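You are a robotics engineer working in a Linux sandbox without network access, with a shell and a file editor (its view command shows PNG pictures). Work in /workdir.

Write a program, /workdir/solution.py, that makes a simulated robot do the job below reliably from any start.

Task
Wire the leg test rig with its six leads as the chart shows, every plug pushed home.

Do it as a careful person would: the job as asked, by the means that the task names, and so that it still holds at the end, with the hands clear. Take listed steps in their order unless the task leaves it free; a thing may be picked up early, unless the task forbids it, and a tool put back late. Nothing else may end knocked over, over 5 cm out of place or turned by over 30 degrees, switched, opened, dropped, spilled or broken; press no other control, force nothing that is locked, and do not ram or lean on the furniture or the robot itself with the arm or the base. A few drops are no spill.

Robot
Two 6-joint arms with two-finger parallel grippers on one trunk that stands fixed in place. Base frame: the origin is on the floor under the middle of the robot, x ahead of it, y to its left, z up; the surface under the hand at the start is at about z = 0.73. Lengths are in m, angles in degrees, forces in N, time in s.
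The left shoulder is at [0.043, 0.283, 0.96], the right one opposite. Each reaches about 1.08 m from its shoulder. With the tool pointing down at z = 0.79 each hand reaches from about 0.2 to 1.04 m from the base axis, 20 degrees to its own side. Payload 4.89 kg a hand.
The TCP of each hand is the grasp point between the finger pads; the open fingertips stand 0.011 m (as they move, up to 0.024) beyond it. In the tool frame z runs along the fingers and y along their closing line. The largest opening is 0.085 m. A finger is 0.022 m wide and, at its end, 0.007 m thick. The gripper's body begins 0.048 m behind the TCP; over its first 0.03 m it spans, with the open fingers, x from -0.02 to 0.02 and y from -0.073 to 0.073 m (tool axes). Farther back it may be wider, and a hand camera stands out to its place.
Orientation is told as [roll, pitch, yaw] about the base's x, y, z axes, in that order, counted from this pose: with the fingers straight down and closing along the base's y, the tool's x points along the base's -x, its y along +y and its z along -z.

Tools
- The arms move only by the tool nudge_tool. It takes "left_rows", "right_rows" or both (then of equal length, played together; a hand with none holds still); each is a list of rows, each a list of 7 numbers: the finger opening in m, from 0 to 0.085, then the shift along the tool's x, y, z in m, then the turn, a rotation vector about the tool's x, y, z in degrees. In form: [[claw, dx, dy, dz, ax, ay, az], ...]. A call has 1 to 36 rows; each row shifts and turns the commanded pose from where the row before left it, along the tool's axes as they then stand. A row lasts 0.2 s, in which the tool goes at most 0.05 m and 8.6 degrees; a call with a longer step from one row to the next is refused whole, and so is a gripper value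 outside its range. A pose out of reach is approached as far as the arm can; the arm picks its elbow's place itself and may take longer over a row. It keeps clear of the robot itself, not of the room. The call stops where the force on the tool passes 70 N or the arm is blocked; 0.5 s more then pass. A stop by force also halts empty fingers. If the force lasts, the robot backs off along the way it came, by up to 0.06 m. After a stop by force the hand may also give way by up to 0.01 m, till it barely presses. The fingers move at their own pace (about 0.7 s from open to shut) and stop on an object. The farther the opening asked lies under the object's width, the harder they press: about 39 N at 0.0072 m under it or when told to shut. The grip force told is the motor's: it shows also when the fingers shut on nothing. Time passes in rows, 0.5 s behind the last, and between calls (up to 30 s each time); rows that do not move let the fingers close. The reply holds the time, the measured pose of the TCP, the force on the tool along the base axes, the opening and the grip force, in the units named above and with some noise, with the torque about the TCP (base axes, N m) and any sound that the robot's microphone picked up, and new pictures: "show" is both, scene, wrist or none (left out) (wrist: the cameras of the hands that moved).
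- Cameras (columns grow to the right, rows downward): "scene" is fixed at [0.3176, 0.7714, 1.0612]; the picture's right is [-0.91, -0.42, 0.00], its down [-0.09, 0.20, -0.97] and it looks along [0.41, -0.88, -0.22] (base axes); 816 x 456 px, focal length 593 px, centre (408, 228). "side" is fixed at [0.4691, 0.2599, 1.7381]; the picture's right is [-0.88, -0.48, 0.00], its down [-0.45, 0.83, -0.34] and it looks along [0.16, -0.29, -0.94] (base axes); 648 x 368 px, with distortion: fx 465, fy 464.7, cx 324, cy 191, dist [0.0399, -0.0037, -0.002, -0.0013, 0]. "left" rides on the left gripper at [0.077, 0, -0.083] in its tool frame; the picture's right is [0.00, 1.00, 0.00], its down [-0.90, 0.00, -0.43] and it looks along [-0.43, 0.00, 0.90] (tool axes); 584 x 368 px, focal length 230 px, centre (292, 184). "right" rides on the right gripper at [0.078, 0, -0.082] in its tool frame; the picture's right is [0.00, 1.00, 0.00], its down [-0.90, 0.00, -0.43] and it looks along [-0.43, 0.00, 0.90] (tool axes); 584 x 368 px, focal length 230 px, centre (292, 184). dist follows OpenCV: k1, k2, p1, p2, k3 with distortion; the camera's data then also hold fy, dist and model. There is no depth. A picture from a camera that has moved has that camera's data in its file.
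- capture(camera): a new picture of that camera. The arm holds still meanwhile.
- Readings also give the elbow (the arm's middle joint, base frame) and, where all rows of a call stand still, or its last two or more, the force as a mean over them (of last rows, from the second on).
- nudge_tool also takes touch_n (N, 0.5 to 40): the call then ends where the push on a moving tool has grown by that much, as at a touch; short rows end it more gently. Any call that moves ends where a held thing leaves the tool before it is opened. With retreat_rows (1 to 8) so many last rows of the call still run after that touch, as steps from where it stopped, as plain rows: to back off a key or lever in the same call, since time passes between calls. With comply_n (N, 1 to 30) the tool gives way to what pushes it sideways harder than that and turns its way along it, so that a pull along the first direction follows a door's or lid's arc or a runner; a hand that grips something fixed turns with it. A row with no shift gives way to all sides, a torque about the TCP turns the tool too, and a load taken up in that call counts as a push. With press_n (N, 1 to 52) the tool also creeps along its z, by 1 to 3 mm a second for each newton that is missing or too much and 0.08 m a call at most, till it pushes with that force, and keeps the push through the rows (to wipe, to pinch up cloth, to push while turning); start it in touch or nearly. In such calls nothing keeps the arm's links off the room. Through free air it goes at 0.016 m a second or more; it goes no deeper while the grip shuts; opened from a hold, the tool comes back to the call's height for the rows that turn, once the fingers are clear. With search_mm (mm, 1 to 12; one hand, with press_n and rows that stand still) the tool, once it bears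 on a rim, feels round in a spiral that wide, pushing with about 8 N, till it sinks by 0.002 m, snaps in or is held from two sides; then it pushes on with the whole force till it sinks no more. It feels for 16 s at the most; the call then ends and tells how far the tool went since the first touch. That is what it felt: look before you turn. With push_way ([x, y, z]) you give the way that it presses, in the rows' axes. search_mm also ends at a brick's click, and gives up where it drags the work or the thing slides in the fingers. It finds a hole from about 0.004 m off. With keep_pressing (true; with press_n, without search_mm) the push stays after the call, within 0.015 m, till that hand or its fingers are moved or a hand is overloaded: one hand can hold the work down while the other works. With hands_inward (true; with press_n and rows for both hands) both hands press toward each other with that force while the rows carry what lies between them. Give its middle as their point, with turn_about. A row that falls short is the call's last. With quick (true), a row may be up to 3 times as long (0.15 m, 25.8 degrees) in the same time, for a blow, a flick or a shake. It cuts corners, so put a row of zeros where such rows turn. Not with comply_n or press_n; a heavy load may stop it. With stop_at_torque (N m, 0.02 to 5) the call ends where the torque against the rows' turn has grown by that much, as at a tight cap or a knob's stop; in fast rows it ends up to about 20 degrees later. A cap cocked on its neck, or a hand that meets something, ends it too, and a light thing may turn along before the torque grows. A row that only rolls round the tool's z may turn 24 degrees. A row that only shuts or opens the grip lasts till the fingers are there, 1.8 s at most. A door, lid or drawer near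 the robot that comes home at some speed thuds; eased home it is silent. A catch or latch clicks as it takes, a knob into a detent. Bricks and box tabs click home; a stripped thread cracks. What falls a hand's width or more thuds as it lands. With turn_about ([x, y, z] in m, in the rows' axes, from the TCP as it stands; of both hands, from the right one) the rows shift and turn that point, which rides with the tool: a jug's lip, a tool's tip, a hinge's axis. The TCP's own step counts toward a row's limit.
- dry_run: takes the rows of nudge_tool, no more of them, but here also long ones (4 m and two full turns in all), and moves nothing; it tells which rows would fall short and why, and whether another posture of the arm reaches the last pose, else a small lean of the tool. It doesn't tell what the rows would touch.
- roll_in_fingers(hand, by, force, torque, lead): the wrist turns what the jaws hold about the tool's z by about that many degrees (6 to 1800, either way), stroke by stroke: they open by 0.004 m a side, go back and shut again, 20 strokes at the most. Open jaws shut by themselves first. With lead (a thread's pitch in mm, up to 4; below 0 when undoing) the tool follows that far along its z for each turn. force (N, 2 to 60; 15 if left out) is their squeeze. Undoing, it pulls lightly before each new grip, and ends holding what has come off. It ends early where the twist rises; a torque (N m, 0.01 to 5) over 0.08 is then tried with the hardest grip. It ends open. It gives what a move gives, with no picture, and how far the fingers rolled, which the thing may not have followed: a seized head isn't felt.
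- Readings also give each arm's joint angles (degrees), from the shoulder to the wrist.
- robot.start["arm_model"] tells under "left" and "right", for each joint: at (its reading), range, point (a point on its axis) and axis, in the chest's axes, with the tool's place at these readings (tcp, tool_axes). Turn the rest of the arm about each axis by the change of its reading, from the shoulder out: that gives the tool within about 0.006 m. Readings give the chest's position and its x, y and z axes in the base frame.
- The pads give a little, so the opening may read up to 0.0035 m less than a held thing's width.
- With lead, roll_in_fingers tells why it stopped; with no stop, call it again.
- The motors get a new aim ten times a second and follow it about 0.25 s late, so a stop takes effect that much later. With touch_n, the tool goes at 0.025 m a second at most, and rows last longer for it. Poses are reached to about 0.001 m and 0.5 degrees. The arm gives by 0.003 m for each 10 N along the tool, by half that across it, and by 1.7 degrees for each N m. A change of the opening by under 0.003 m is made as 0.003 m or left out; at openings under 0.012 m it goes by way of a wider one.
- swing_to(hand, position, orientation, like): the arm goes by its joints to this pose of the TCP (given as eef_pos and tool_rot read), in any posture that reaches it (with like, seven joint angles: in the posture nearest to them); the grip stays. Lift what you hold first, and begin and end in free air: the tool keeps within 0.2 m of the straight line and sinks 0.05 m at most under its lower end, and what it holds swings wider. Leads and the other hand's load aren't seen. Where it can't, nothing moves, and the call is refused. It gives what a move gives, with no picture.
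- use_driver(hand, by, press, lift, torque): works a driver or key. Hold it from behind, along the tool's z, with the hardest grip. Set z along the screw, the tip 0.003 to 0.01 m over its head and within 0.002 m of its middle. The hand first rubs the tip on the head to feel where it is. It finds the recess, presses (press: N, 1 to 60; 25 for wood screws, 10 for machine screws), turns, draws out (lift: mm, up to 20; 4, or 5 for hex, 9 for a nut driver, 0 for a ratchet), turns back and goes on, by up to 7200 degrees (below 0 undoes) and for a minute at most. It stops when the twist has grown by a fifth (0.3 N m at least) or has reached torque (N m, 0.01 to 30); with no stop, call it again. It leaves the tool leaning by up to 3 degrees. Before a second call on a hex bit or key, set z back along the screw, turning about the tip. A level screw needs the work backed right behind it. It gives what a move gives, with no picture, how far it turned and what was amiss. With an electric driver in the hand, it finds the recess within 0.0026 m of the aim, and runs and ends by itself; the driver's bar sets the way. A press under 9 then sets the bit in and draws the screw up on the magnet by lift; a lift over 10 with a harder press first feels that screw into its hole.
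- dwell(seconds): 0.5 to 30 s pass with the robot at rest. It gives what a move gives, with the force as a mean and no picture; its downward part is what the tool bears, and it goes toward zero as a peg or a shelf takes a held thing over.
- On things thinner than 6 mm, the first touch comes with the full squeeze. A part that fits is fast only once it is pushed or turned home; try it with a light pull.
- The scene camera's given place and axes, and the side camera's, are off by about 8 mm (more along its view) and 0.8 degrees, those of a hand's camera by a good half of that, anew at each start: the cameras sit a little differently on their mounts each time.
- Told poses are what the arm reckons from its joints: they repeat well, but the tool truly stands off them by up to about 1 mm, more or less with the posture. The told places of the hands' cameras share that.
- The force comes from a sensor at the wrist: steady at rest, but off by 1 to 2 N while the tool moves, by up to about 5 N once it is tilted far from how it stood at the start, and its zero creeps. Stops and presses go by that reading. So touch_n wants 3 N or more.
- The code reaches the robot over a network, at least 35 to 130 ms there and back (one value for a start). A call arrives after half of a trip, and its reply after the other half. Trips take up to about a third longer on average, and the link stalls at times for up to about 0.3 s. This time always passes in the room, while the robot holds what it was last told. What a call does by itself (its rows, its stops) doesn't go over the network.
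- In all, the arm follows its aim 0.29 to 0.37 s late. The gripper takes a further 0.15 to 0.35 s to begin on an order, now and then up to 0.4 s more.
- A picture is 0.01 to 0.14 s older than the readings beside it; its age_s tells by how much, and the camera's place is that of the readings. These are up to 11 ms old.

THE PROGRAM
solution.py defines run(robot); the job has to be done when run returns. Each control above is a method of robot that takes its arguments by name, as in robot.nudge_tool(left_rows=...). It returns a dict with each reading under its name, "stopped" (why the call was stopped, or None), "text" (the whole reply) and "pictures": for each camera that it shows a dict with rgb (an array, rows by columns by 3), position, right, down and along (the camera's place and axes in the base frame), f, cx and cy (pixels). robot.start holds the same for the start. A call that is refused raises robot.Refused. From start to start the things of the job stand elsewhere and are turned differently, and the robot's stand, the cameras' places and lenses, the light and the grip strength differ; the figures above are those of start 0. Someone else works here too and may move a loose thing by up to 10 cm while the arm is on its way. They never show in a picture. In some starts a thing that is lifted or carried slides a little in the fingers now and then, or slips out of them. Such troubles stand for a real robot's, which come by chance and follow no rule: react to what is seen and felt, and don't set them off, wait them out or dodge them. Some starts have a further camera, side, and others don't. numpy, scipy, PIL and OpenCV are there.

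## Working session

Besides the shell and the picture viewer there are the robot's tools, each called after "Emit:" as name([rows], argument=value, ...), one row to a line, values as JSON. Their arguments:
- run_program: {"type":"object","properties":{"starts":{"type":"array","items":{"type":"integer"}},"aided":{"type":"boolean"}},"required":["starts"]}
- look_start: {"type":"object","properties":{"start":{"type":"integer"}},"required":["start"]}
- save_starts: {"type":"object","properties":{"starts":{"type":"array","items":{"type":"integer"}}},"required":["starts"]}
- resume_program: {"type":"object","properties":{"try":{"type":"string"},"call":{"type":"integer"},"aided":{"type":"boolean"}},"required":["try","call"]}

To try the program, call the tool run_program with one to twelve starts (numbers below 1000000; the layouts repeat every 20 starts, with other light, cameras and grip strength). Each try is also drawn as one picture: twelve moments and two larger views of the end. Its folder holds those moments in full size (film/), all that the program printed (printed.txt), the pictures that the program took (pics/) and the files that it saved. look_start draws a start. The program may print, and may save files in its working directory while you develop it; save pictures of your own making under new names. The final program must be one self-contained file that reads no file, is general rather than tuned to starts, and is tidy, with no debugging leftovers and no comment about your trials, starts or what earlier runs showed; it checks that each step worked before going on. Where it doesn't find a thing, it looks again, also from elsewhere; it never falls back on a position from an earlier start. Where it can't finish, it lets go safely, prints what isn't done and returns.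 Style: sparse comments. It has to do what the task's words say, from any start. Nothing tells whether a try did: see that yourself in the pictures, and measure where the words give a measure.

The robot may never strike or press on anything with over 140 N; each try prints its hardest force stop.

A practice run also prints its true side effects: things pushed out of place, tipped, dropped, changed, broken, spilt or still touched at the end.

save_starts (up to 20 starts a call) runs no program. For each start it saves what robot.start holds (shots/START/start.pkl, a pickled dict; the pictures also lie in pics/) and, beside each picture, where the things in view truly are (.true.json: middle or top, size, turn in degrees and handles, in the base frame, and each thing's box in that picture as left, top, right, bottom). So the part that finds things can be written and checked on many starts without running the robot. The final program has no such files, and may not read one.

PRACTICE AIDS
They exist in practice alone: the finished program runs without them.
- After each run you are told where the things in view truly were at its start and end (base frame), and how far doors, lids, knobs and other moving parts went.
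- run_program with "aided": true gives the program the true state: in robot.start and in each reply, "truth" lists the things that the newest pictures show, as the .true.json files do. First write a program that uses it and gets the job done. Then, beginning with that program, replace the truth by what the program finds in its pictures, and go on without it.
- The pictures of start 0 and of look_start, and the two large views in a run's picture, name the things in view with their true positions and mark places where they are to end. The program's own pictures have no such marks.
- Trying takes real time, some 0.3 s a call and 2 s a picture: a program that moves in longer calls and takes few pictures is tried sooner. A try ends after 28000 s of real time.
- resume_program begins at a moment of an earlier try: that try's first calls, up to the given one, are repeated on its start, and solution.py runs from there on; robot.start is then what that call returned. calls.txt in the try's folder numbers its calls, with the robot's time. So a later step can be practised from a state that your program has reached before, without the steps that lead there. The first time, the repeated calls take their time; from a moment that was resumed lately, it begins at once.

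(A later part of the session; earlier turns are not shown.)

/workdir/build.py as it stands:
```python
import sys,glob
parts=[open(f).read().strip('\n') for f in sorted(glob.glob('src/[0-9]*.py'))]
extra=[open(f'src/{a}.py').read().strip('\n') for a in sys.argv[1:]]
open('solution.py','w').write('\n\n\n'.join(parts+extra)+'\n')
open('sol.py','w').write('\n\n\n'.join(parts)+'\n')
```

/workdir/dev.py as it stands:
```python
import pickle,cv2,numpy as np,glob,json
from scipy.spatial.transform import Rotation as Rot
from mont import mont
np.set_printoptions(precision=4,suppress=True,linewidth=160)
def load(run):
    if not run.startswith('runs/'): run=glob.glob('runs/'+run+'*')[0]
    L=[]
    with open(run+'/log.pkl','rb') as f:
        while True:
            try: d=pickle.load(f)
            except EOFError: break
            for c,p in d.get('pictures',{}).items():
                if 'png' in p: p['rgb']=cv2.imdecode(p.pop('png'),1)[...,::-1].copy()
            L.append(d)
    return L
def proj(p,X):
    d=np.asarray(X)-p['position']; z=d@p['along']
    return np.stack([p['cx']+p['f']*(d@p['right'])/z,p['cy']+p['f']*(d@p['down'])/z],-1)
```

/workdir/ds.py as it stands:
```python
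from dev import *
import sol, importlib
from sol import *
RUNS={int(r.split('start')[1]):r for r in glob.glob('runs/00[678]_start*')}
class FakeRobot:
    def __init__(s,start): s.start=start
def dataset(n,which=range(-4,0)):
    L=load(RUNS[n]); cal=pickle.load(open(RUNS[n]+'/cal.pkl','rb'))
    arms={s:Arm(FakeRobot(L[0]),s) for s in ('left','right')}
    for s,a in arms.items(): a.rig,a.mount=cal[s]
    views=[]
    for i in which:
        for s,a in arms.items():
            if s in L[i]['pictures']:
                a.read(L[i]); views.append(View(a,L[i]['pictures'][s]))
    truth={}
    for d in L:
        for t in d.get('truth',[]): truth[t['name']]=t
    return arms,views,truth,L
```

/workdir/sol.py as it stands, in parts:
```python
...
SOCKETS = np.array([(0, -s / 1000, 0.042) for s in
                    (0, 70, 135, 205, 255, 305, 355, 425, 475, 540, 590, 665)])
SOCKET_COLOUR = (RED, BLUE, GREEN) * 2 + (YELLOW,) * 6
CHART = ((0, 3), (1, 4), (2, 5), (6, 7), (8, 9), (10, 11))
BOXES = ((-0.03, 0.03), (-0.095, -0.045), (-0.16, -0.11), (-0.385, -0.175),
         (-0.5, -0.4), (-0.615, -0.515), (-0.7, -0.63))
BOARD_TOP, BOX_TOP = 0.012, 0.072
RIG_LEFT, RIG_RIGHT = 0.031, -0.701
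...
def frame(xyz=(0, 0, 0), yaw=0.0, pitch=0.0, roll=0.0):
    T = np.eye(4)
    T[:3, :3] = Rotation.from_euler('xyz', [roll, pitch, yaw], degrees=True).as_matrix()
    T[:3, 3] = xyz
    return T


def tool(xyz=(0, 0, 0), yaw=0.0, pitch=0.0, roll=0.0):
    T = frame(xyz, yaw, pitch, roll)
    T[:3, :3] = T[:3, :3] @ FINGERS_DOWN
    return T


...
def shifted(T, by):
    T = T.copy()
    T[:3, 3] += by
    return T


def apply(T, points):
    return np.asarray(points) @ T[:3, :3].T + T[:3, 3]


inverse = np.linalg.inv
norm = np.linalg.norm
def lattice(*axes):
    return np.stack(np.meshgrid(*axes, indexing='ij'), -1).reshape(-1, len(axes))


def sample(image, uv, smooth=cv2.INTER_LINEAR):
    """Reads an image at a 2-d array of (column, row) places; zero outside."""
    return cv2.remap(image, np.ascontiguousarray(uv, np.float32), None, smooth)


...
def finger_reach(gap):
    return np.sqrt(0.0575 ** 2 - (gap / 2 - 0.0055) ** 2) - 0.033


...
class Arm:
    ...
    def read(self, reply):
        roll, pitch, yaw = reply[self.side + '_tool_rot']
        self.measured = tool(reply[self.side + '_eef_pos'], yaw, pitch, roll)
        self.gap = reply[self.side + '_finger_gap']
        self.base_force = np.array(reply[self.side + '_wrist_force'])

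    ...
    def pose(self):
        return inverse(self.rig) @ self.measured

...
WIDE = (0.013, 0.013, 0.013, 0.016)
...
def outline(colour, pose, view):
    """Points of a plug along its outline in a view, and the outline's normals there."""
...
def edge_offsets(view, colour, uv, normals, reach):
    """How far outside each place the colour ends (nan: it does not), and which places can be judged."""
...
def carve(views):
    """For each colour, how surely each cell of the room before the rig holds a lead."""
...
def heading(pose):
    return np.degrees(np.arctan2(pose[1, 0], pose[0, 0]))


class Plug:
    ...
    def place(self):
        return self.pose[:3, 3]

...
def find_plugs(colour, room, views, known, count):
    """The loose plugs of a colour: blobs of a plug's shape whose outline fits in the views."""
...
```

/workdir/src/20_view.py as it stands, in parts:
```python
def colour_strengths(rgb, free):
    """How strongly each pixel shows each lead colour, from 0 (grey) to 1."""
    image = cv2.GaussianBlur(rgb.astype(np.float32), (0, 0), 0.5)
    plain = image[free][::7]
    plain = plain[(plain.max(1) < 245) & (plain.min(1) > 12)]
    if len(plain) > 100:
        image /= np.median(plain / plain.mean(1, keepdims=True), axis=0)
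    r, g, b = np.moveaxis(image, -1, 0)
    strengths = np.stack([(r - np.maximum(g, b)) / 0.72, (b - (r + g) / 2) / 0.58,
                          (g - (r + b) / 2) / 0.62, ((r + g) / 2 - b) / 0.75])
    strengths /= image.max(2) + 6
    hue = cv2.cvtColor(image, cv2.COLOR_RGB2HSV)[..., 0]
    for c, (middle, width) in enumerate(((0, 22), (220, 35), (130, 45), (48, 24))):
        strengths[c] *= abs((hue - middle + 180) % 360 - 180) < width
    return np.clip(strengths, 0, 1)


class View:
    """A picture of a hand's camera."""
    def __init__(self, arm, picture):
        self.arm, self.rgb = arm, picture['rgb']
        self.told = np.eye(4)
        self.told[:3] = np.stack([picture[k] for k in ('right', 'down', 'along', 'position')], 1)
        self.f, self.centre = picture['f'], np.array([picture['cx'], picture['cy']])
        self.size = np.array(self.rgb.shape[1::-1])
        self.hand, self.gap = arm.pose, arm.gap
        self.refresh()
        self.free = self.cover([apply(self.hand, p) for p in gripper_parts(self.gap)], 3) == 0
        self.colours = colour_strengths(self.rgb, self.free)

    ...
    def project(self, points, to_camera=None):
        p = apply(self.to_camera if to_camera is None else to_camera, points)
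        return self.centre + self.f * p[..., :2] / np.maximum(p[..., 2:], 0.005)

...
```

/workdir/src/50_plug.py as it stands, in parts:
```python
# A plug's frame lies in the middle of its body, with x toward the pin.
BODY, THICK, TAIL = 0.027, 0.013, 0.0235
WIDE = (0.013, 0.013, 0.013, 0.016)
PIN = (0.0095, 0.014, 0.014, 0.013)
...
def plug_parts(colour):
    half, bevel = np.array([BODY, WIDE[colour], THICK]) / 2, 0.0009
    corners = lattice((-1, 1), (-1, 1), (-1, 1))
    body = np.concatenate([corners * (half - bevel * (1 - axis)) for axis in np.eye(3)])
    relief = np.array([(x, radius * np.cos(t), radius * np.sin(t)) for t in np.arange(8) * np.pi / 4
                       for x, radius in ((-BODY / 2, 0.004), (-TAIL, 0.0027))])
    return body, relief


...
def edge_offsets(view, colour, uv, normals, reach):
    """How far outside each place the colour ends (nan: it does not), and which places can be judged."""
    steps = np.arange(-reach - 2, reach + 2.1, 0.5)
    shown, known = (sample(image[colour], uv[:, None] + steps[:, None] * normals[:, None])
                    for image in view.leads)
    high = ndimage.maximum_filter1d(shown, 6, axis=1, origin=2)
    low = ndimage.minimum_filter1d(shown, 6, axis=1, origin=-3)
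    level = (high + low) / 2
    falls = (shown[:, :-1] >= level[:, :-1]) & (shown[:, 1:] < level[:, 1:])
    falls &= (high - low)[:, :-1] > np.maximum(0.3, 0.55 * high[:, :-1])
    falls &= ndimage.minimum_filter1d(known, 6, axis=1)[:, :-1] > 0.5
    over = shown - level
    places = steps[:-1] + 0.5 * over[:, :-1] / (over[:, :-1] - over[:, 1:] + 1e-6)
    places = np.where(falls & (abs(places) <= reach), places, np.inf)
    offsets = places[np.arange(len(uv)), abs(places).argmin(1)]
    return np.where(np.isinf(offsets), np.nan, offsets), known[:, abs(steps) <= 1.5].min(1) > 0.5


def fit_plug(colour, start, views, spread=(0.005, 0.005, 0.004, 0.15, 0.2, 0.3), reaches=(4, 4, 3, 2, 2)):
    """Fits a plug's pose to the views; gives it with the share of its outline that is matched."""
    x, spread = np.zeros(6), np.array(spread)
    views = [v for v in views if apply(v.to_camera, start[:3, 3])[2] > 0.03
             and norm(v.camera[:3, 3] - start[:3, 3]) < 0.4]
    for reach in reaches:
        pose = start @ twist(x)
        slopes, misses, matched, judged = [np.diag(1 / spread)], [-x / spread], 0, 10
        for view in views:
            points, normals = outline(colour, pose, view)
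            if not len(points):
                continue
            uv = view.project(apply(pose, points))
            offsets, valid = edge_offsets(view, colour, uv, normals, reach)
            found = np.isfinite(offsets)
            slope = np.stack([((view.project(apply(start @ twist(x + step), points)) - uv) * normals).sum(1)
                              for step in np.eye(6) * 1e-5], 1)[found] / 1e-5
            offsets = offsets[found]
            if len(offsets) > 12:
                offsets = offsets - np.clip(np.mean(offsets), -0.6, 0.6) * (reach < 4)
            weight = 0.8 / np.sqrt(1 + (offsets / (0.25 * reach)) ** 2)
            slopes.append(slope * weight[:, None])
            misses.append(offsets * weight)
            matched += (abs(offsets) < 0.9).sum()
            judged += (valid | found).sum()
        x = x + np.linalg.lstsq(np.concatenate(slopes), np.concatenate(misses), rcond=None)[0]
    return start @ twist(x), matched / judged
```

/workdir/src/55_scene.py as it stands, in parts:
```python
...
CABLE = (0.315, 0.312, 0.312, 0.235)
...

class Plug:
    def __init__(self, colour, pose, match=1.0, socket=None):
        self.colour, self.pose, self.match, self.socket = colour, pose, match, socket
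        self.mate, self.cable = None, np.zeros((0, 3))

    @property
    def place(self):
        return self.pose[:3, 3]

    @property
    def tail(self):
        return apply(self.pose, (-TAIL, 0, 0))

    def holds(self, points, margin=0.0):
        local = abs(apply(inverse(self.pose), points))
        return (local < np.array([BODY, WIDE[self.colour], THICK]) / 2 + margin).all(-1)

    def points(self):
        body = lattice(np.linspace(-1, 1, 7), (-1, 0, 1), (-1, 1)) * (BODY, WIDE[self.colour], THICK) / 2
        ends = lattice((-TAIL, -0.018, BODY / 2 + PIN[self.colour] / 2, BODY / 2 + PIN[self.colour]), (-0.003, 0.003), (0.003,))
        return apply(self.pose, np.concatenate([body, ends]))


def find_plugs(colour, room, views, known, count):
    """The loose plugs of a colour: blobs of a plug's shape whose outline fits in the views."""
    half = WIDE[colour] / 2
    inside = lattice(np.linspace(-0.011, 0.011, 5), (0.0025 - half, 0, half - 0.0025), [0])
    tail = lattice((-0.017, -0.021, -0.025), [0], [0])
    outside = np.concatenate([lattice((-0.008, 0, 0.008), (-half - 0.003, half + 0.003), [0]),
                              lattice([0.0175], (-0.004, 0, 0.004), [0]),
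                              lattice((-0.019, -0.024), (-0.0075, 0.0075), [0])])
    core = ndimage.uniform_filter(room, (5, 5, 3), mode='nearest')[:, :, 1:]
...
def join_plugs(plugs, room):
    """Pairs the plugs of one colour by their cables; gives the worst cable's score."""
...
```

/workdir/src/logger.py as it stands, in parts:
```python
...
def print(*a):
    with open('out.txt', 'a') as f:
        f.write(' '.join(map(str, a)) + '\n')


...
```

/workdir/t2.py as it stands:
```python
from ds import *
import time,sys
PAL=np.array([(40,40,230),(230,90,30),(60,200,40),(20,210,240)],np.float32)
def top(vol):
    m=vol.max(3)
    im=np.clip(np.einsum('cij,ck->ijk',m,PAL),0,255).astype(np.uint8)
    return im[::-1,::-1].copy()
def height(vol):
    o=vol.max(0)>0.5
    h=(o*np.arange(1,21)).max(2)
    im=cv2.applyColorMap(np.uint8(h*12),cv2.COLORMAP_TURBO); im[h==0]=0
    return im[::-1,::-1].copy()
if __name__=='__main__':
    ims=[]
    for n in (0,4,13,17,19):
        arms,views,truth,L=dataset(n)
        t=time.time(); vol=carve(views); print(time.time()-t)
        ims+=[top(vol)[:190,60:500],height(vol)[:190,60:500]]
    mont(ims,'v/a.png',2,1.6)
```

View /workdir/v/a.png

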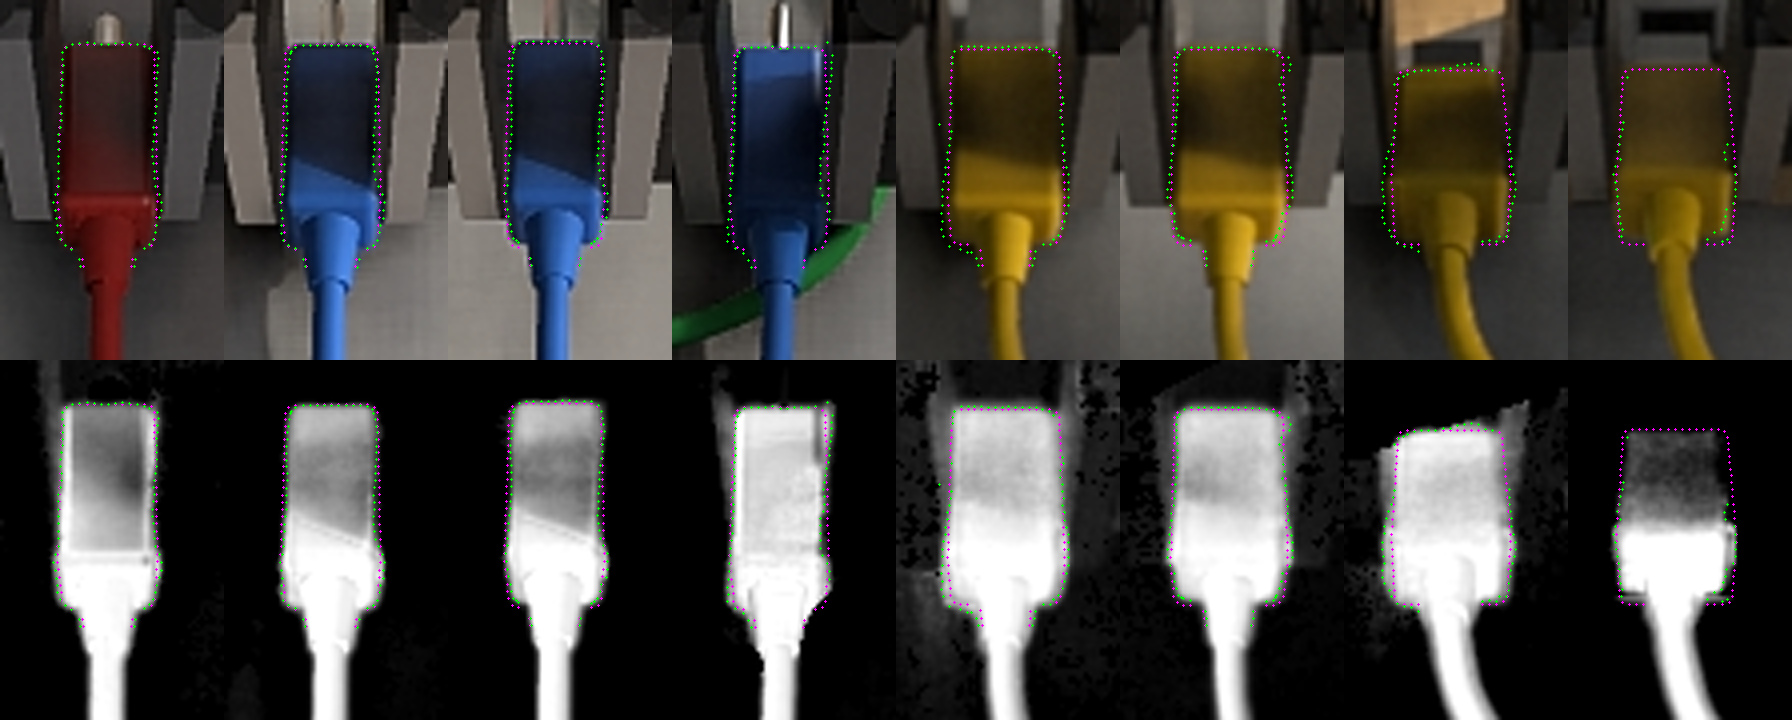

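```bash
cd /workdir && python3 - <<'EOF'
s=open('src/50_plug.py').read()
s=s.replace("""    return np.where(np.isinf(offsets), np.nan, offsets), known[:, abs(steps) <= 1.5].min(1) > 0.5
""","""    found = np.isfinite(offsets)
    fine = np.where(found, offsets, 0)[:, None] + np.arange(-2.5, 1.6, 0.5)
    chroma = sample(view.chroma[colour], uv[:, None] + fine[..., None] * normals[:, None])
    share = np.clip((chroma - chroma[:, -1:]) / np.maximum(chroma[:, :1] - chroma[:, -1:], 1), 0, 1)
    offsets = fine[:, 0] + 0.5 * share.sum(1) - 0.25
    return np.where(found, offsets, np.nan), known[:, abs(steps) <= 1.5].min(1) > 0.5
""")
open('src/50_plug.py','w').write(s)
s=open('src/20_view.py').read()
s=s.replace('''    """How strongly each pixel shows each lead colour, from 0 (grey) to 1."""''','''    """How strongly each pixel shows each lead colour: from 0 (grey) to 1, and as plain chroma."""''')
s=s.replace("""    strengths = np.stack([(r - np.maximum(g, b)) / 0.72, (b - (r + g) / 2) / 0.58,
                          (g - (r + b) / 2) / 0.62, ((r + g) / 2 - b) / 0.75])
    strengths /= image.max(2) + 6
""","""    chroma = np.stack([(r - np.maximum(g, b)) / 0.72, (b - (r + g) / 2) / 0.58,
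                       (g - (r + b) / 2) / 0.62, ((r + g) / 2 - b) / 0.75])
    strengths = chroma / (image.max(2) + 6)
""")
s=s.replace("    return np.clip(strengths, 0, 1)\n","    return np.clip(strengths, 0, 1), np.maximum(chroma, 0)\n")
s=s.replace("self.colours = colour_strengths","self.colours, self.chroma = colour_strengths")
open('src/20_view.py','w').write(s)
EOF
python3 build.py; cat > t5.py <<'EOF'
from ds import *
arms,_,_,_=dataset(0)
for r in ('003','004','005'):
    L=load(r)
    for i,d in enumerate(L):
        if d.get('tag') in ('shut','lift','pre') and d['pictures'] and not (r=='005' and i>60):
            s='left' if 'left' in d['pictures'] else 'right'
            if s not in d['pictures']: continue
            a=arms[s]; a.read(d); v=View(a,d['pictures'][s]); v.free[:]=True
            if d['tag']=='shut':
                c=int(np.argmax([sample(v.colours[k],v.project(apply(a.pose,[[(0,0,.02),(0.003,0,.02)]]))).sum() for k in range(4)]))
                tip=apply(a.pose,(0,0,0.0195))
                held=inverse(a.pose)@frame((tip[0],tip[1],0.0065),heading(a.pose@np.diag([-1,1,-1,1])))
                p,m=fit_plug(c,a.pose@held,[v],spread=(.005,.002,.0002,.002,.002,.002)); held=inverse(a.pose)@p
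            p,m=fit_plug(c,a.pose@held,[v],spread=(.004,.001,.004,.005,.15,.005))
            e=inverse(a.pose@held)@p
            print(r,i,d['tag'],c,'m %.2f'%m,(held[:3,3]*1000).round(1),(e[:3,3]*1000).round(1),np.degrees(Rotation.from_matrix(e[:3,:3]).as_rotvec()).round(1)[1])
EOF
python3 t5.py;  python3 t3.py 14 12 7 16 4 15 | sed 's/ L .*/ /'
```

```text
003 8 shut 0 m 0.86 [ 0.1 -0.3 20.9] [ 0.6  0.  -1. ] -2.0
003 9 lift 0 m 0.86 [ 0.1 -0.3 20.9] [ 1.4  0.2 -1.5] -2.9
003 10 pre 0 m 0.75 [ 0.1 -0.3 20.9] [ 1.7 -0.3 -2. ] -2.2
003 18 shut 0 m 0.82 [ 0.  -0.3 20.7] [ 0.9  0.  -1.6] -4.5
003 19 lift 0 m 0.79 [ 0.  -0.3 20.7] [ 1.4  0.  -2.4] -1.5
003 20 pre 0 m 0.79 [ 0.  -0.3 20.7] [ 1.4 -0.3 -1.9] -4.1
003 28 shut 1 m 0.87 [-0.8 -0.9 20.6] [ 1.8 -0.1 -2.7] -5.7
003 29 lift 1 m 0.86 [-0.8 -0.9 20.6] [ 2.3 -0.2 -2.5] -4.6
003 30 pre 1 m 0.82 [-0.8 -0.9 20.6] [ 1.2  0.1 -2.3] -2.4
003 38 shut 1 m 0.72 [-2.5 -1.1 21.8] [ 0.2 -0.  -0.8] -4.0
003 39 lift 1 m 0.75 [-2.5 -1.1 21.8] [ 1.3  0.  -1.9] -3.9
003 40 pre 1 m 0.87 [-2.5 -1.1 21.8] [ 0.6  0.5 -3.3] -3.5
003 49 shut 3 m 0.36 [-0.7  0.6 33.5] [-0.5  0.   1.4] -0.5
003 50 lift 3 m 0.11 [-0.7  0.6 33.5] [ 1.   0.1 -2. ] -0.9
003 51 pre 3 m 0.00 [-0.7  0.6 33.5] [0. 0. 0.] 0.0
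003 59 shut 3 m 0.67 [ 0.3  1.1 21.1] [-0.4  0.   0.2] -2.3
003 60 lift 3 m 0.84 [ 0.3  1.1 21.1] [ 2.  -0.2 -2.8] -1.3
003 61 pre 3 m 0.38 [ 0.3  1.1 21.1] [-0.2  0.  -2. ] 4.8
004 3 shut 3 m 0.59 [ 2.   0.7 22. ] [-0.9  0.1  0.8] 2.1
004 6 pre 3 m 0.48 [ 2.   0.7 22. ] [ 2.2  0.1 -1.1] 3.3
004 23 shut 3 m 0.54 [-1.6 -0.  20.2] [ 0.7 -0.  -1.2] -3.1
004 26 pre 3 m 0.60 [-1.6 -0.  20.2] [ 1.5  0.8 -2.1] 1.3
004 46 shut 3 m 0.84 [ 1.1  0.8 22.8] [ 0.4 -0.  -0.2] 2.3
004 49 pre 3 m 0.46 [ 1.1  0.8 22.8] [ 2.7 -0.  -1.2] -0.8
004 66 shut 3 m 0.00 [-0.1  0.  29.7] [0. 0. 0.] 0.0
004 69 pre 3 m 0.00 [-0.1  0.  29.7] [0. 0. 0.] 0.0
004 78 shut 2 m 0.84 [-1.1 -0.9 19.5] [ 1.5 -0.  -2.3] -4.7
004 81 pre 2 m 0.80 [-1.1 -0.9 19.5] [ 1.7  0.2 -2.5] -2.4
004 99 shut 0 m 0.86 [ 1.9 -0.1 22.3] [ 1.7  0.  -1.2] -0.4
004 102 pre 0 m 0.52 [ 1.9 -0.1 22.3] [ 1.1 -0.7 -0.4] -0.6
005 3 shut 3 m 0.65 [ 2.7  0.8 22.4] [-0.5  0.   0.4] 0.4
005 6 pre 3 m 0.48 [ 2.7  0.8 22.4] [ 2.  0. -1.] 1.6
005 16 pre 3 m 0.57 [ 2.7  0.8 22.4] [ 2.8  0.2 -1.6] 3.4
005 26 pre 3 m 0.55 [ 2.7  0.8 22.4] [ 2.6  0.1 -1.8] 0.9
005 40 shut 3 m 0.85 [ 1.5  1.1 22.7] [ 0.2 -0.  -0.1] 1.7
005 43 pre 3 m 0.46 [ 1.5  1.1 22.7] [ 1.9 -0.3 -1.3] 1.8
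005 52 pre 3 m 0.38 [ 1.5  1.1 22.7] [ 1.   0.  -0.7] 2.1
14 t 2.6 5.2 12 match [0.77 0.87 0.88] err [-0.6 -0.4  0.5  0.5] [1.7 2.3 0.7 0.8] z [6.2 7.1] 
12 t 2.2 5.1 12 match [0.88 0.89 0.9 ] err [-0.4 -0.1  0.   0.3] [1.1 0.9 0.8 0.6] z [6.3 7.1] 
7 t 2.3 5.5 12 match [0.84 0.86 0.86] err [-1.  -0.5  0.4  0.4] [1.1 0.5 0.7 0.7] z [6.4 7.1] 
16 t 2.5 5.2 12 match [0.89 0.9  0.9 ] err [-1.3  0.7  0.3  0.6] [0.6 1.5 1.  0.8] z [6.1 6.8] 
4 t 1.9 4.7 12 match [0.87 0.89 0.91] err [-0.4 -0.1  0.3  0.5] [1.1 1.4 0.7 0.9] z [6.7 7.4] 
15 t 2.2 5.1 12 match [0.66 0.86 0.89] err [-0.4  0.1  0.5  0.6] [1.5 1.1 2.  1.1] z [5.6 8.6] 
```

```bash
cd /workdir && cat > t6.py <<'EOF'
from ds import *
import sol
items=[]
for n in (1,3,6,11,12,18):
    arms,views,truth,L=dataset(n)
    vol=carve(views)
    _,cv,_,_=dataset(n,which=range(2,9))
    for c in range(4):
        for p in find_plugs(c,vol[c],views,[],6 if c==3 else 2):
            side='left' if c<3 else 'right'
            vs=[v for v in cv+views if v.arm.side==side and norm(v.camera[:3,3]-p.place)<0.27]
            if p.place[0]>-0.1 and len(vs)>=5: items.append((c,p.pose,vs))
arms,_,_,_=dataset(0)
hand=[]
L=load('003')
for i in (8,18,28,59):
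    d=L[i]; s='left' if 'left' in d['pictures'] else 'right'
    a=arms[s]; a.read(d); v=View(a,d['pictures'][s]); v.free[:]=True
    c={8:0,18:0,28:1,59:3}[i]
    tip=apply(a.pose,(0,0,0.0195))
    hand.append((c,frame((tip[0],tip[1],0.0065),heading(a.pose@np.diag([-1,1,-1,1]))),[v]))
print(len(items))
def parts(x,colour):
    half, bevel = np.array([x[0], WIDE[colour]+x[1], x[2]]) / 2, x[3]
    corners = lattice((-1, 1), (-1, 1), (-1, 1))
    body = np.concatenate([corners * (half - bevel * (1 - axis)) for axis in np.eye(3)])
    relief = np.array([(xx, radius * np.cos(t), radius * np.sin(t)) for t in np.arange(8) * np.pi / 4
                       for xx, radius in ((-x[0] / 2, x[4]), (-x[0]/2-0.01, x[5]))])
    return body, relief
def cost(x,its,spread):
    P={c:parts(x,c) for c in range(4)}
    sol.plug_parts=lambda c:P[c]
    out=[];ms=[]
    for c,pose,vs in its:
        p,m=fit_plug(c,pose,vs,spread=spread,reaches=(3,2,2))
        for v in vs:
            pts,n=outline(c,p,v)
            if not len(pts): continue
            off,_=edge_offsets(v,c,v.project(apply(p,pts)),n,2); off=off[np.isfinite(off)]
            if len(off)>15: out.append(np.log(1+((off-off.mean())/.4)**2)); ms.append((off.mean(),norm(v.camera[:3,3]-p[:3,3])))
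    ms=np.array(ms)
    return np.concatenate(out).mean(), np.polyfit(230/ms[:,1]/1000,ms[:,0],1) if len(its)>5 else ms[:,0].mean()
x0=np.array([.027,0,.013,.0009,.004,.0027])
for its,spread in ((items[::2],(.003,.003,.002,.1,.1,.1)),(hand,(.005,.002,.0002,.002,.002,.002))):
    print(cost(x0,its,spread))
    for k,st in enumerate((.001,.0007,.001,.0005,.0005,.0005)):
        cs=[cost(x0+np.eye(6)[k]*st*j,its,spread)[0] for j in (-2,-1,0,1,2)]
        print(k,np.round(cs,3))
EOF
python3 t6.py
```

```text
31
(np.float64(0.457050153078177), array([-0.137 , -0.0127]))
0 [0.666 0.582 0.457 0.474 0.629]
1 [0.46  0.414 0.457 0.62  0.857]
2 [0.488 0.409 0.457 0.649 0.829]
3 [0.786 0.584 0.457 0.403 0.433]
4 [0.528 0.512 0.457 0.424 0.439]
5 [0.519 0.507 0.457 0.435 0.491]
(np.float64(0.7007527520004161), np.float64(-0.4559628136023811))
0 [1.095 0.909 0.701 0.69  0.701]
1 [0.573 0.579 0.701 0.913 1.379]
2 [0.873 0.79  0.701 0.715 0.811]
3 [0.89  0.714 0.701 0.809 0.931]
4 [0.789 0.751 0.701 0.663 0.651]
5 [0.779 0.756 0.701 0.659 0.8  ]
```

```bash
cd /workdir && python3 - <<'EOF'
src=open('t6.py').read().split("x0=np.array")[0]
exec(src)
from scipy.optimize import minimize
x0=np.array([.0275,0,.013,.0012,.0044,.003]); st=np.array((.001,.0007,.001,.0005,.0005,.0005))
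def f(z):
    x=x0+z*st
    return cost(x,items[::3],(.003,.003,.002,.1,.1,.1))[0]+0.5*cost(x,hand,(.005,.002,.0002,.002,.002,.002))[0]
r=minimize(f,np.zeros(6),method='Nelder-Mead',options=dict(maxfev=220,initial_simplex=np.r_[np.zeros((1,6)),np.eye(6)*0.7]))
x=x0+r.x*st; print(x*1000,r.fun,cost(x,items,(.003,.003,.002,.1,.1,.1)),cost(x,hand,(.005,.002,.0002,.002,.002,.002)))
EOF
```

```text
31
[27.7079 -0.1475 13.2112  1.3338  4.2482  2.7069] 0.6732226258985647 (np.float64(0.37811979148115193), array([ 0.0774, -0.0993])) (np.float64(0.582650331356073), np.float64(-0.3318918474278765))
```

```bash
cd /workdir && python3 - <<'EOF'
s=open('src/50_plug.py').read()
s=s.replace("BODY, THICK, TAIL = 0.027, 0.013, 0.0235","BODY, THICK, TAIL = 0.028, 0.013, 0.0235")
s=s.replace("/ 2, 0.0009","/ 2, 0.0013").replace("((-BODY / 2, 0.004), (-TAIL, 0.0027))","((-BODY / 2, 0.0043), (-TAIL, 0.0027))")
open('src/50_plug.py','w').write(s)
s=open('src/55_scene.py').read()
a=s.index("    def points(self):"); b=s.index("def find_plugs")
s=s[:a]+'''    def solid(self):
        """Points that stand for the plug as an obstacle, each with its radius."""
        body = lattice(np.linspace(-1, 1, 7), (-1, 0, 1), (-1, 1)) * (BODY, WIDE[self.colour], THICK) / 2
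        ends = lattice((-TAIL, -0.018, BODY / 2 + 0.004, BODY / 2 + PIN[self.colour]), (-0.003, 0.003), [0.003])
        return with_radius(apply(self.pose, np.r_[body, ends]), 0.001 if self.socket is None else 0.003)


'''+s[b:]
s=s.replace("class Plug:","""def with_radius(points, radius):
    return np.c_[points, np.full(len(points), radius)]


def seat(colour, k):
    return Plug(colour, frame(SOCKETS[k] - (BODY / 2, 0, 0)), socket=k)


class Plug:""")
open('src/55_scene.py','w').write(s)
EOF
cat > src/60_plan.py <<'EOF'
RIG_SOLID = with_radius(np.concatenate(
    [lattice([x], np.linspace(*box, int(np.ptp(box) / 0.005) + 1), [z]) for box in BOXES
     for x, z in ((0, 0.03), (0, 0.05), (0, 0.062), (0, BOX_TOP), (0.01, BOX_TOP), (0.02, 0.08), (0.04, 0.08))]
    + [lattice([-0.003], np.arange(RIG_RIGHT - 0.02, RIG_LEFT + 0.025, 0.005), [BOARD_TOP])]), 0.002)

# Ways to grip a plug: the tool's pitch, its shift along the plug, the fingers' play,
# their height over the plug's underside, and how much less each is liked.
GRIPS = np.array([(p, a, o, h, cp + ca + co + ch)
                  for p, cp in ((-10, 0), (-20, 0.15), (0, 0.4), (-30, 0.5))
                  for a, ca in ((-0.002, 0), (-0.007, 0.3))
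                  for o, co in ((0.016, 0), (0.009, 0.2))
                  for h, ch in ((0.0015, 0), (0.005, 0.4))])
BLOCKED = 3.0


def grip_poses(pose):
    """The tool's pose for each of the grips."""
    tilt = -np.degrees(np.arcsin(pose[2, 0]))
    hands = []
    for pitch, along, _, height, _ in GRIPS:
        hand = tool(apply(pose, (along, 0, 0)), heading(pose), np.clip(pitch + tilt, -40, 15))
        corner = 0.011 * abs(hand[2, 0])
        depth = (min(THICK / 2, hand[2, 3]) - height - corner) / -hand[2, 2]
        hands.append(shifted(hand, hand[:3, 2] * (depth - finger_reach(THICK))))
    return np.array(hands)


def clearance(hands, gaps, solid):
    """For each pose of the tool, how far the gripper stays from a solid on its way in."""
    solid = solid[norm(solid[:, :2] - hands[0, :2, 3], axis=1) < 0.16 + np.ptp(hands[:, :2, 3], axis=0).max()]
    x, y, z = np.einsum('nji,nmj->inm', hands[:, :3, :3], solid[:, :3] - hands[:, None, :3, 3])
    up = finger_reach(THICK) - z
    wide = np.interp(up, (0, 0.02, 0.036, 0.042, 0.05, 0.09), (0.0075, 0.0135, 0.0135, 0.029, 0.034, 0.051))
    thick = np.interp(up, (0.036, 0.04, 0.08, 0.095), (0.011, 0.0195, 0.0195, 0.0375))
    body = np.max([abs(x) - thick, abs(y) - wide - np.reshape(gaps, (-1, 1)) / 2, -3 * up], 0)
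    camera = np.max([abs(x - 0.08) - 0.02, abs(y) - 0.025, z + 0.075], 0)
    return (np.minimum(body, camera) - solid[:, 3]).min(1, initial=1)


def hindrance(clear, most=2.5):
    return np.clip((0.004 - clear) / 0.004, 0, most) ** 2


def lead_solid(plug, but=None):
    ends = [p.solid() for p in (plug, plug.mate) if p is not None and p is not but]
    return np.concatenate([with_radius(plug.cable, 0.002)] + ends)


def bow(a, b):
    """The likely course of the cable between two plugs, and how much it is too short for that."""
    t = np.linspace(0, 1, 60)[:, None]
    for handle in np.arange(0.2, 0.045, -0.005):
        points = ((1 - t) ** 2 * (a.tail * (1 + 2 * t) - 3 * t * handle * a.pose[:3, 0])
                  + t ** 2 * (b.tail * (3 - 2 * t) - 3 * (1 - t) * handle * b.pose[:3, 0]))
        excess = norm(np.diff(points, axis=0), axis=1).sum() - CABLE[a.colour]
        if excess < 0:
            break
    points[:, 2:] = np.maximum(points[:, 2:] - 0.012 * np.sin(np.pi * t) ** 2, 0.002)
    return points, max(excess, 0)


def strung(a, b):
    """The solid that a lead would make with its plugs placed so."""
    course = bow(a, b)[0]
    spread = 0.002 + 0.005 * np.sin(np.linspace(0, np.pi, len(course)))
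    return np.concatenate([np.c_[course, spread], a.solid(), b.solid()])


@cache
def wired(pair):
    return strung(*(seat(SOCKET_COLOUR[k], k) for k in pair))


def under_arch(plug, pair):
    course = bow(*(seat(SOCKET_COLOUR[k], k) for k in pair))[0][:, :2]
    shape = np.r_[course, SOCKETS[list(pair[::-1]), :2]].astype(np.float32)
    return cv2.pointPolygonTest(shape, tuple(plug.place[:2].tolist()), False) > 0


def left_first(plug):
    """A lead's two plugs, so that the first goes to the left socket without a twist in the cable."""
    a, b = plug, plug.mate
    steps = np.r_[[-a.pose[:3, 0]], np.diff(a.cable[::2], axis=0), [b.pose[:3, 0]]]
    turning = np.degrees(np.diff(np.unwrap(np.arctan2(steps[:, 1], steps[:, 0]))).sum())
    return (a, b) if turning + heading(a.pose) - heading(b.pose) > 0 else (b, a)


class Planner:
    """Finds the order of the leads in which the fingers are least hindered."""

    def __init__(self, plugs, covers):
        self.plugs, self.covers = plugs, covers
        self.leads = [left_first(p) for i, p in enumerate(plugs) if p.mate in plugs[i:]]
        self.strays = [p for p in plugs if p.mate is None]
        self.hands = {p: grip_poses(p.pose) for p in plugs}
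        self.hindered, self.step, self.rest = cache(self.hindered), cache(self.step), cache(self.rest)

    def against(self, plug, solid, most=2.5):
        return hindrance(clearance(self.hands[plug], WIDE[plug.colour] + GRIPS[:, 2], solid), most)

    def hindered(self, plug, by):
        """How each grip on a plug is hindered by the rig, a stray plug, a lying lead or a pair of sockets once wired."""
        if by is None:
            return GRIPS[:, 4] + self.against(plug, RIG_SOLID, 9) + (abs(heading(plug.pose)) / 90) ** 2
        if isinstance(by, Plug):
            return self.against(plug, by.solid() * (by is not plug))
        return self.against(plug, lead_solid(by[0], plug) if by in self.leads else wired(by))

    def costs(self, plug, things):
        return sum(self.hindered(plug, by) for by in (None, *self.strays, *things))

    def pairs_for(self, lead):
        seated = {p.socket for p in lead} - {None}
        taken = {p.socket for p in self.plugs if p not in lead}
        return [pair for pair in CHART if SOCKET_COLOUR[pair[0]] == lead[0].colour
                and seated <= set(pair) and not taken & set(pair)]

    def step(self, lead, pair, done):
        """The cost of wiring a lead next, and the plug and socket to begin with."""
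        others = [dict(done).get(other, other) for other in self.leads if other != lead]
        if lead[0].socket == pair[1] or lead[1].socket == pair[0]:
            pair = pair[::-1]
        ends = [(plug, k) for plug, k in zip(lead, pair) if plug.socket is None]
        arches = [p for _, p in done] + [tuple(p.socket for p in other) for other in self.leads
                                         if all(p.socket is not None for p in other)]
        cost = sum(norm(plug.place - SOCKETS[k]) * 3 for plug, k in ends)
        cost += sum(1.5 for other in others if other in self.leads and (other[0], lead[0]) in self.covers)
        cost += sum(0.7 if arch[0] < k < arch[1] else 2 for plug, k in ends for arch in arches if under_arch(plug, arch))
        ways = []
        for plug, k in ends:
            way = self.costs(plug, others + [lead]).min()
            if len(ends) == 2:
                way += min((self.costs(plug.mate, others) + self.left_behind(plug, k)).min(), 2 * BLOCKED)
            ways.append((cost + way, plug, k))
        return min(ways, key=lambda way: way[0])

    def left_behind(self, plug, k):
        """How the grips on a plug's mate are hindered once the plug is in a socket."""
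        first, mate = seat(plug.colour, k), plug.mate
        solid = strung(first, mate)[:-len(mate.solid())]
        solid = solid[norm(solid[:, :3] - mate.tail, axis=1) > 0.012]
        return self.against(mate, solid) + bow(first, mate)[1] / 0.03

    def rest(self, done):
        """The cheapest way to wire the leads that are not done: its cost and its steps."""
        best = None
        for lead in self.leads:
            if lead in dict(done) or all(p.socket is not None for p in lead):
                continue
            for pair in self.pairs_for(lead):
                if pair not in dict(done).values():
                    cost, plug, k = self.step(lead, pair, done)
                    later, steps = self.rest(done | {(lead, pair)})
                    cost += later + 0.3 * len(done) * any(p.socket is not None for p in lead)
                    if best is None or cost < best[0]:
                        best = cost, [(plug, k, pair, round(cost - later, 1))] + steps
        return best or (0, [])
EOF
python3 - <<'EOF'
s=open('/workdir/src/55_scene.py').read()
s+='''

def find_covers(plugs, views):
    """The pairs of plugs whose first one's cable lies over the second one's."""
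    covers = set()
    for a, b in itertools.combinations([p for i, p in enumerate(plugs) if p.mate in plugs[i:]], 2):
        apart = norm(a.cable[:, None, :2] - b.cable[:, :2], axis=2)
        for i, j in np.argwhere((apart < 0.004) & (apart == ndimage.minimum_filter(apart, 7))):
            higher = (a.cable[i, 2] - b.cable[j, 2]) / 0.004
            if a.colour != b.colour and abs(higher) < 2:
                place = (a.cable[i] + b.cable[j])[None, None] / 2
                higher = 0.2 * higher + 3 * np.mean([sample(v.colours[a.colour] - v.colours[b.colour], v.project(place))
                                                     for v in views])
            if abs(higher) > 0.3:
                top, low = (a, b) if higher > 0 else (b, a)
                covers |= set(itertools.product((top, top.mate), (low, low.mate)))
    return covers
'''
open('/workdir/src/55_scene.py','w').write(s)
EOF
python3 build.py; cat > t7.py <<'EOF'
from t3 import *
import os
def scene(n):
    f=f'v/scene{n}.pkl'
    arms,views,truth,L=dataset(n)
    if os.path.exists(f): return pickle.load(open(f,'rb')),views
    vol=carve(views); plugs=[]
    for c in range(4):
        ps=find_plugs(c,vol[c],views,[],6 if c==3 else 2); plugs+=ps; join_plugs(ps,vol[c])
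    pickle.dump(plugs,open(f,'wb')); return plugs,views
if __name__=='__main__':
  for n in range(20):
    plugs,views=scene(n)
    cov=find_covers(plugs,views)
    t=time.time(); P=Planner(plugs,cov); cost,steps=P.rest(frozenset())
    print(n,'%.1f s'%(time.time()-t),'%.1f'%cost,' '.join('%s%d:%.1f'%('RBGY'[p.colour],k,c) for p,k,pair,c in steps),{'RBGY'[a.colour]+'>'+'RBGY'[b.colour] for a,b in cov})
EOF
python3 t7.py
```

```text
0 7.0 s 13.3 R0:0.9 B1:2.2 G5:7.2 Y9:0.9 Y7:1.2 Y10:0.9 set()
1 6.7 s 10.7 Y7:0.4 G2:0.4 R0:0.7 B1:7.8 Y8:0.5 Y10:0.9 {'G>B'}
2 6.8 s 7.9 Y6:0.6 G2:1.2 B1:3.3 R0:1.1 Y11:1.0 Y8:0.8 {'R>B', 'G>B'}
3 7.1 s 5.1 B1:0.5 G5:1.4 Y6:0.4 R3:1.2 Y11:0.3 Y8:1.4 set()
4 7.4 s 12.4 G2:2.0 B4:6.9 R3:1.1 Y6:0.6 Y8:0.8 Y10:1.1 {'B>G', 'Y>Y'}
5 7.3 s 8.0 G2:2.0 R0:1.8 B1:1.7 Y6:0.9 Y10:0.8 Y8:0.7 {'Y>G'}
6 7.6 s 5.3 Y8:1.0 G2:0.7 Y7:0.5 R0:1.1 B1:1.3 Y10:0.8 set()
7 7.3 s 8.7 R0:1.1 G2:3.8 Y6:1.0 B1:1.3 Y8:0.6 Y11:1.0 {'B>G', 'Y>G'}
8 7.3 s 12.6 B1:2.2 Y10:0.7 Y6:0.7 Y8:1.0 R3:1.2 G5:6.9 {'G>B'}
9 7.1 s 7.0 Y10:0.9 R0:0.7 G2:2.3 B1:1.2 Y6:0.6 Y8:1.3 {'B>G'}
10 7.3 s 7.2 G2:2.1 B1:1.7 R3:1.1 Y6:0.4 Y9:1.1 Y11:0.8 {'B>G'}
11 6.8 s 7.0 Y9:0.3 G2:1.9 B1:2.0 R3:1.0 Y6:0.9 Y10:0.9 {'B>G'}
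12 7.1 s 6.8 B1:0.5 Y7:2.0 G2:1.5 R0:1.1 Y8:0.6 Y10:1.1 {'G>Y'}
13 6.7 s 7.0 B1:2.3 R3:1.0 Y9:0.5 Y10:0.6 G5:1.3 Y6:1.3 {'G>B'}
14 7.0 s 6.2 G2:0.5 Y6:0.6 R0:0.8 B4:2.1 Y10:0.7 Y8:1.5 {'G>B'}
15 6.8 s 12.4 R3:1.6 B1:1.4 G5:6.8 Y9:0.5 Y10:1.3 Y6:0.9 set()
16 7.1 s 7.1 R0:1.3 G2:2.2 Y6:0.8 Y8:0.6 B1:1.3 Y10:0.9 {'B>G'}
17 7.1 s 5.1 G2:0.5 R3:1.4 B4:1.5 Y6:0.6 Y8:0.6 Y10:0.5 set()
18 6.8 s 13.3 B1:0.8 R0:2.2 G5:8.2 Y8:0.6 Y6:0.9 Y10:0.6 {'Y>G'}
19 6.8 s 12.0 G2:0.4 R0:0.6 B1:7.4 Y10:1.1 Y6:1.4 Y8:1.1 {'Y>Y', 'G>B'}
```

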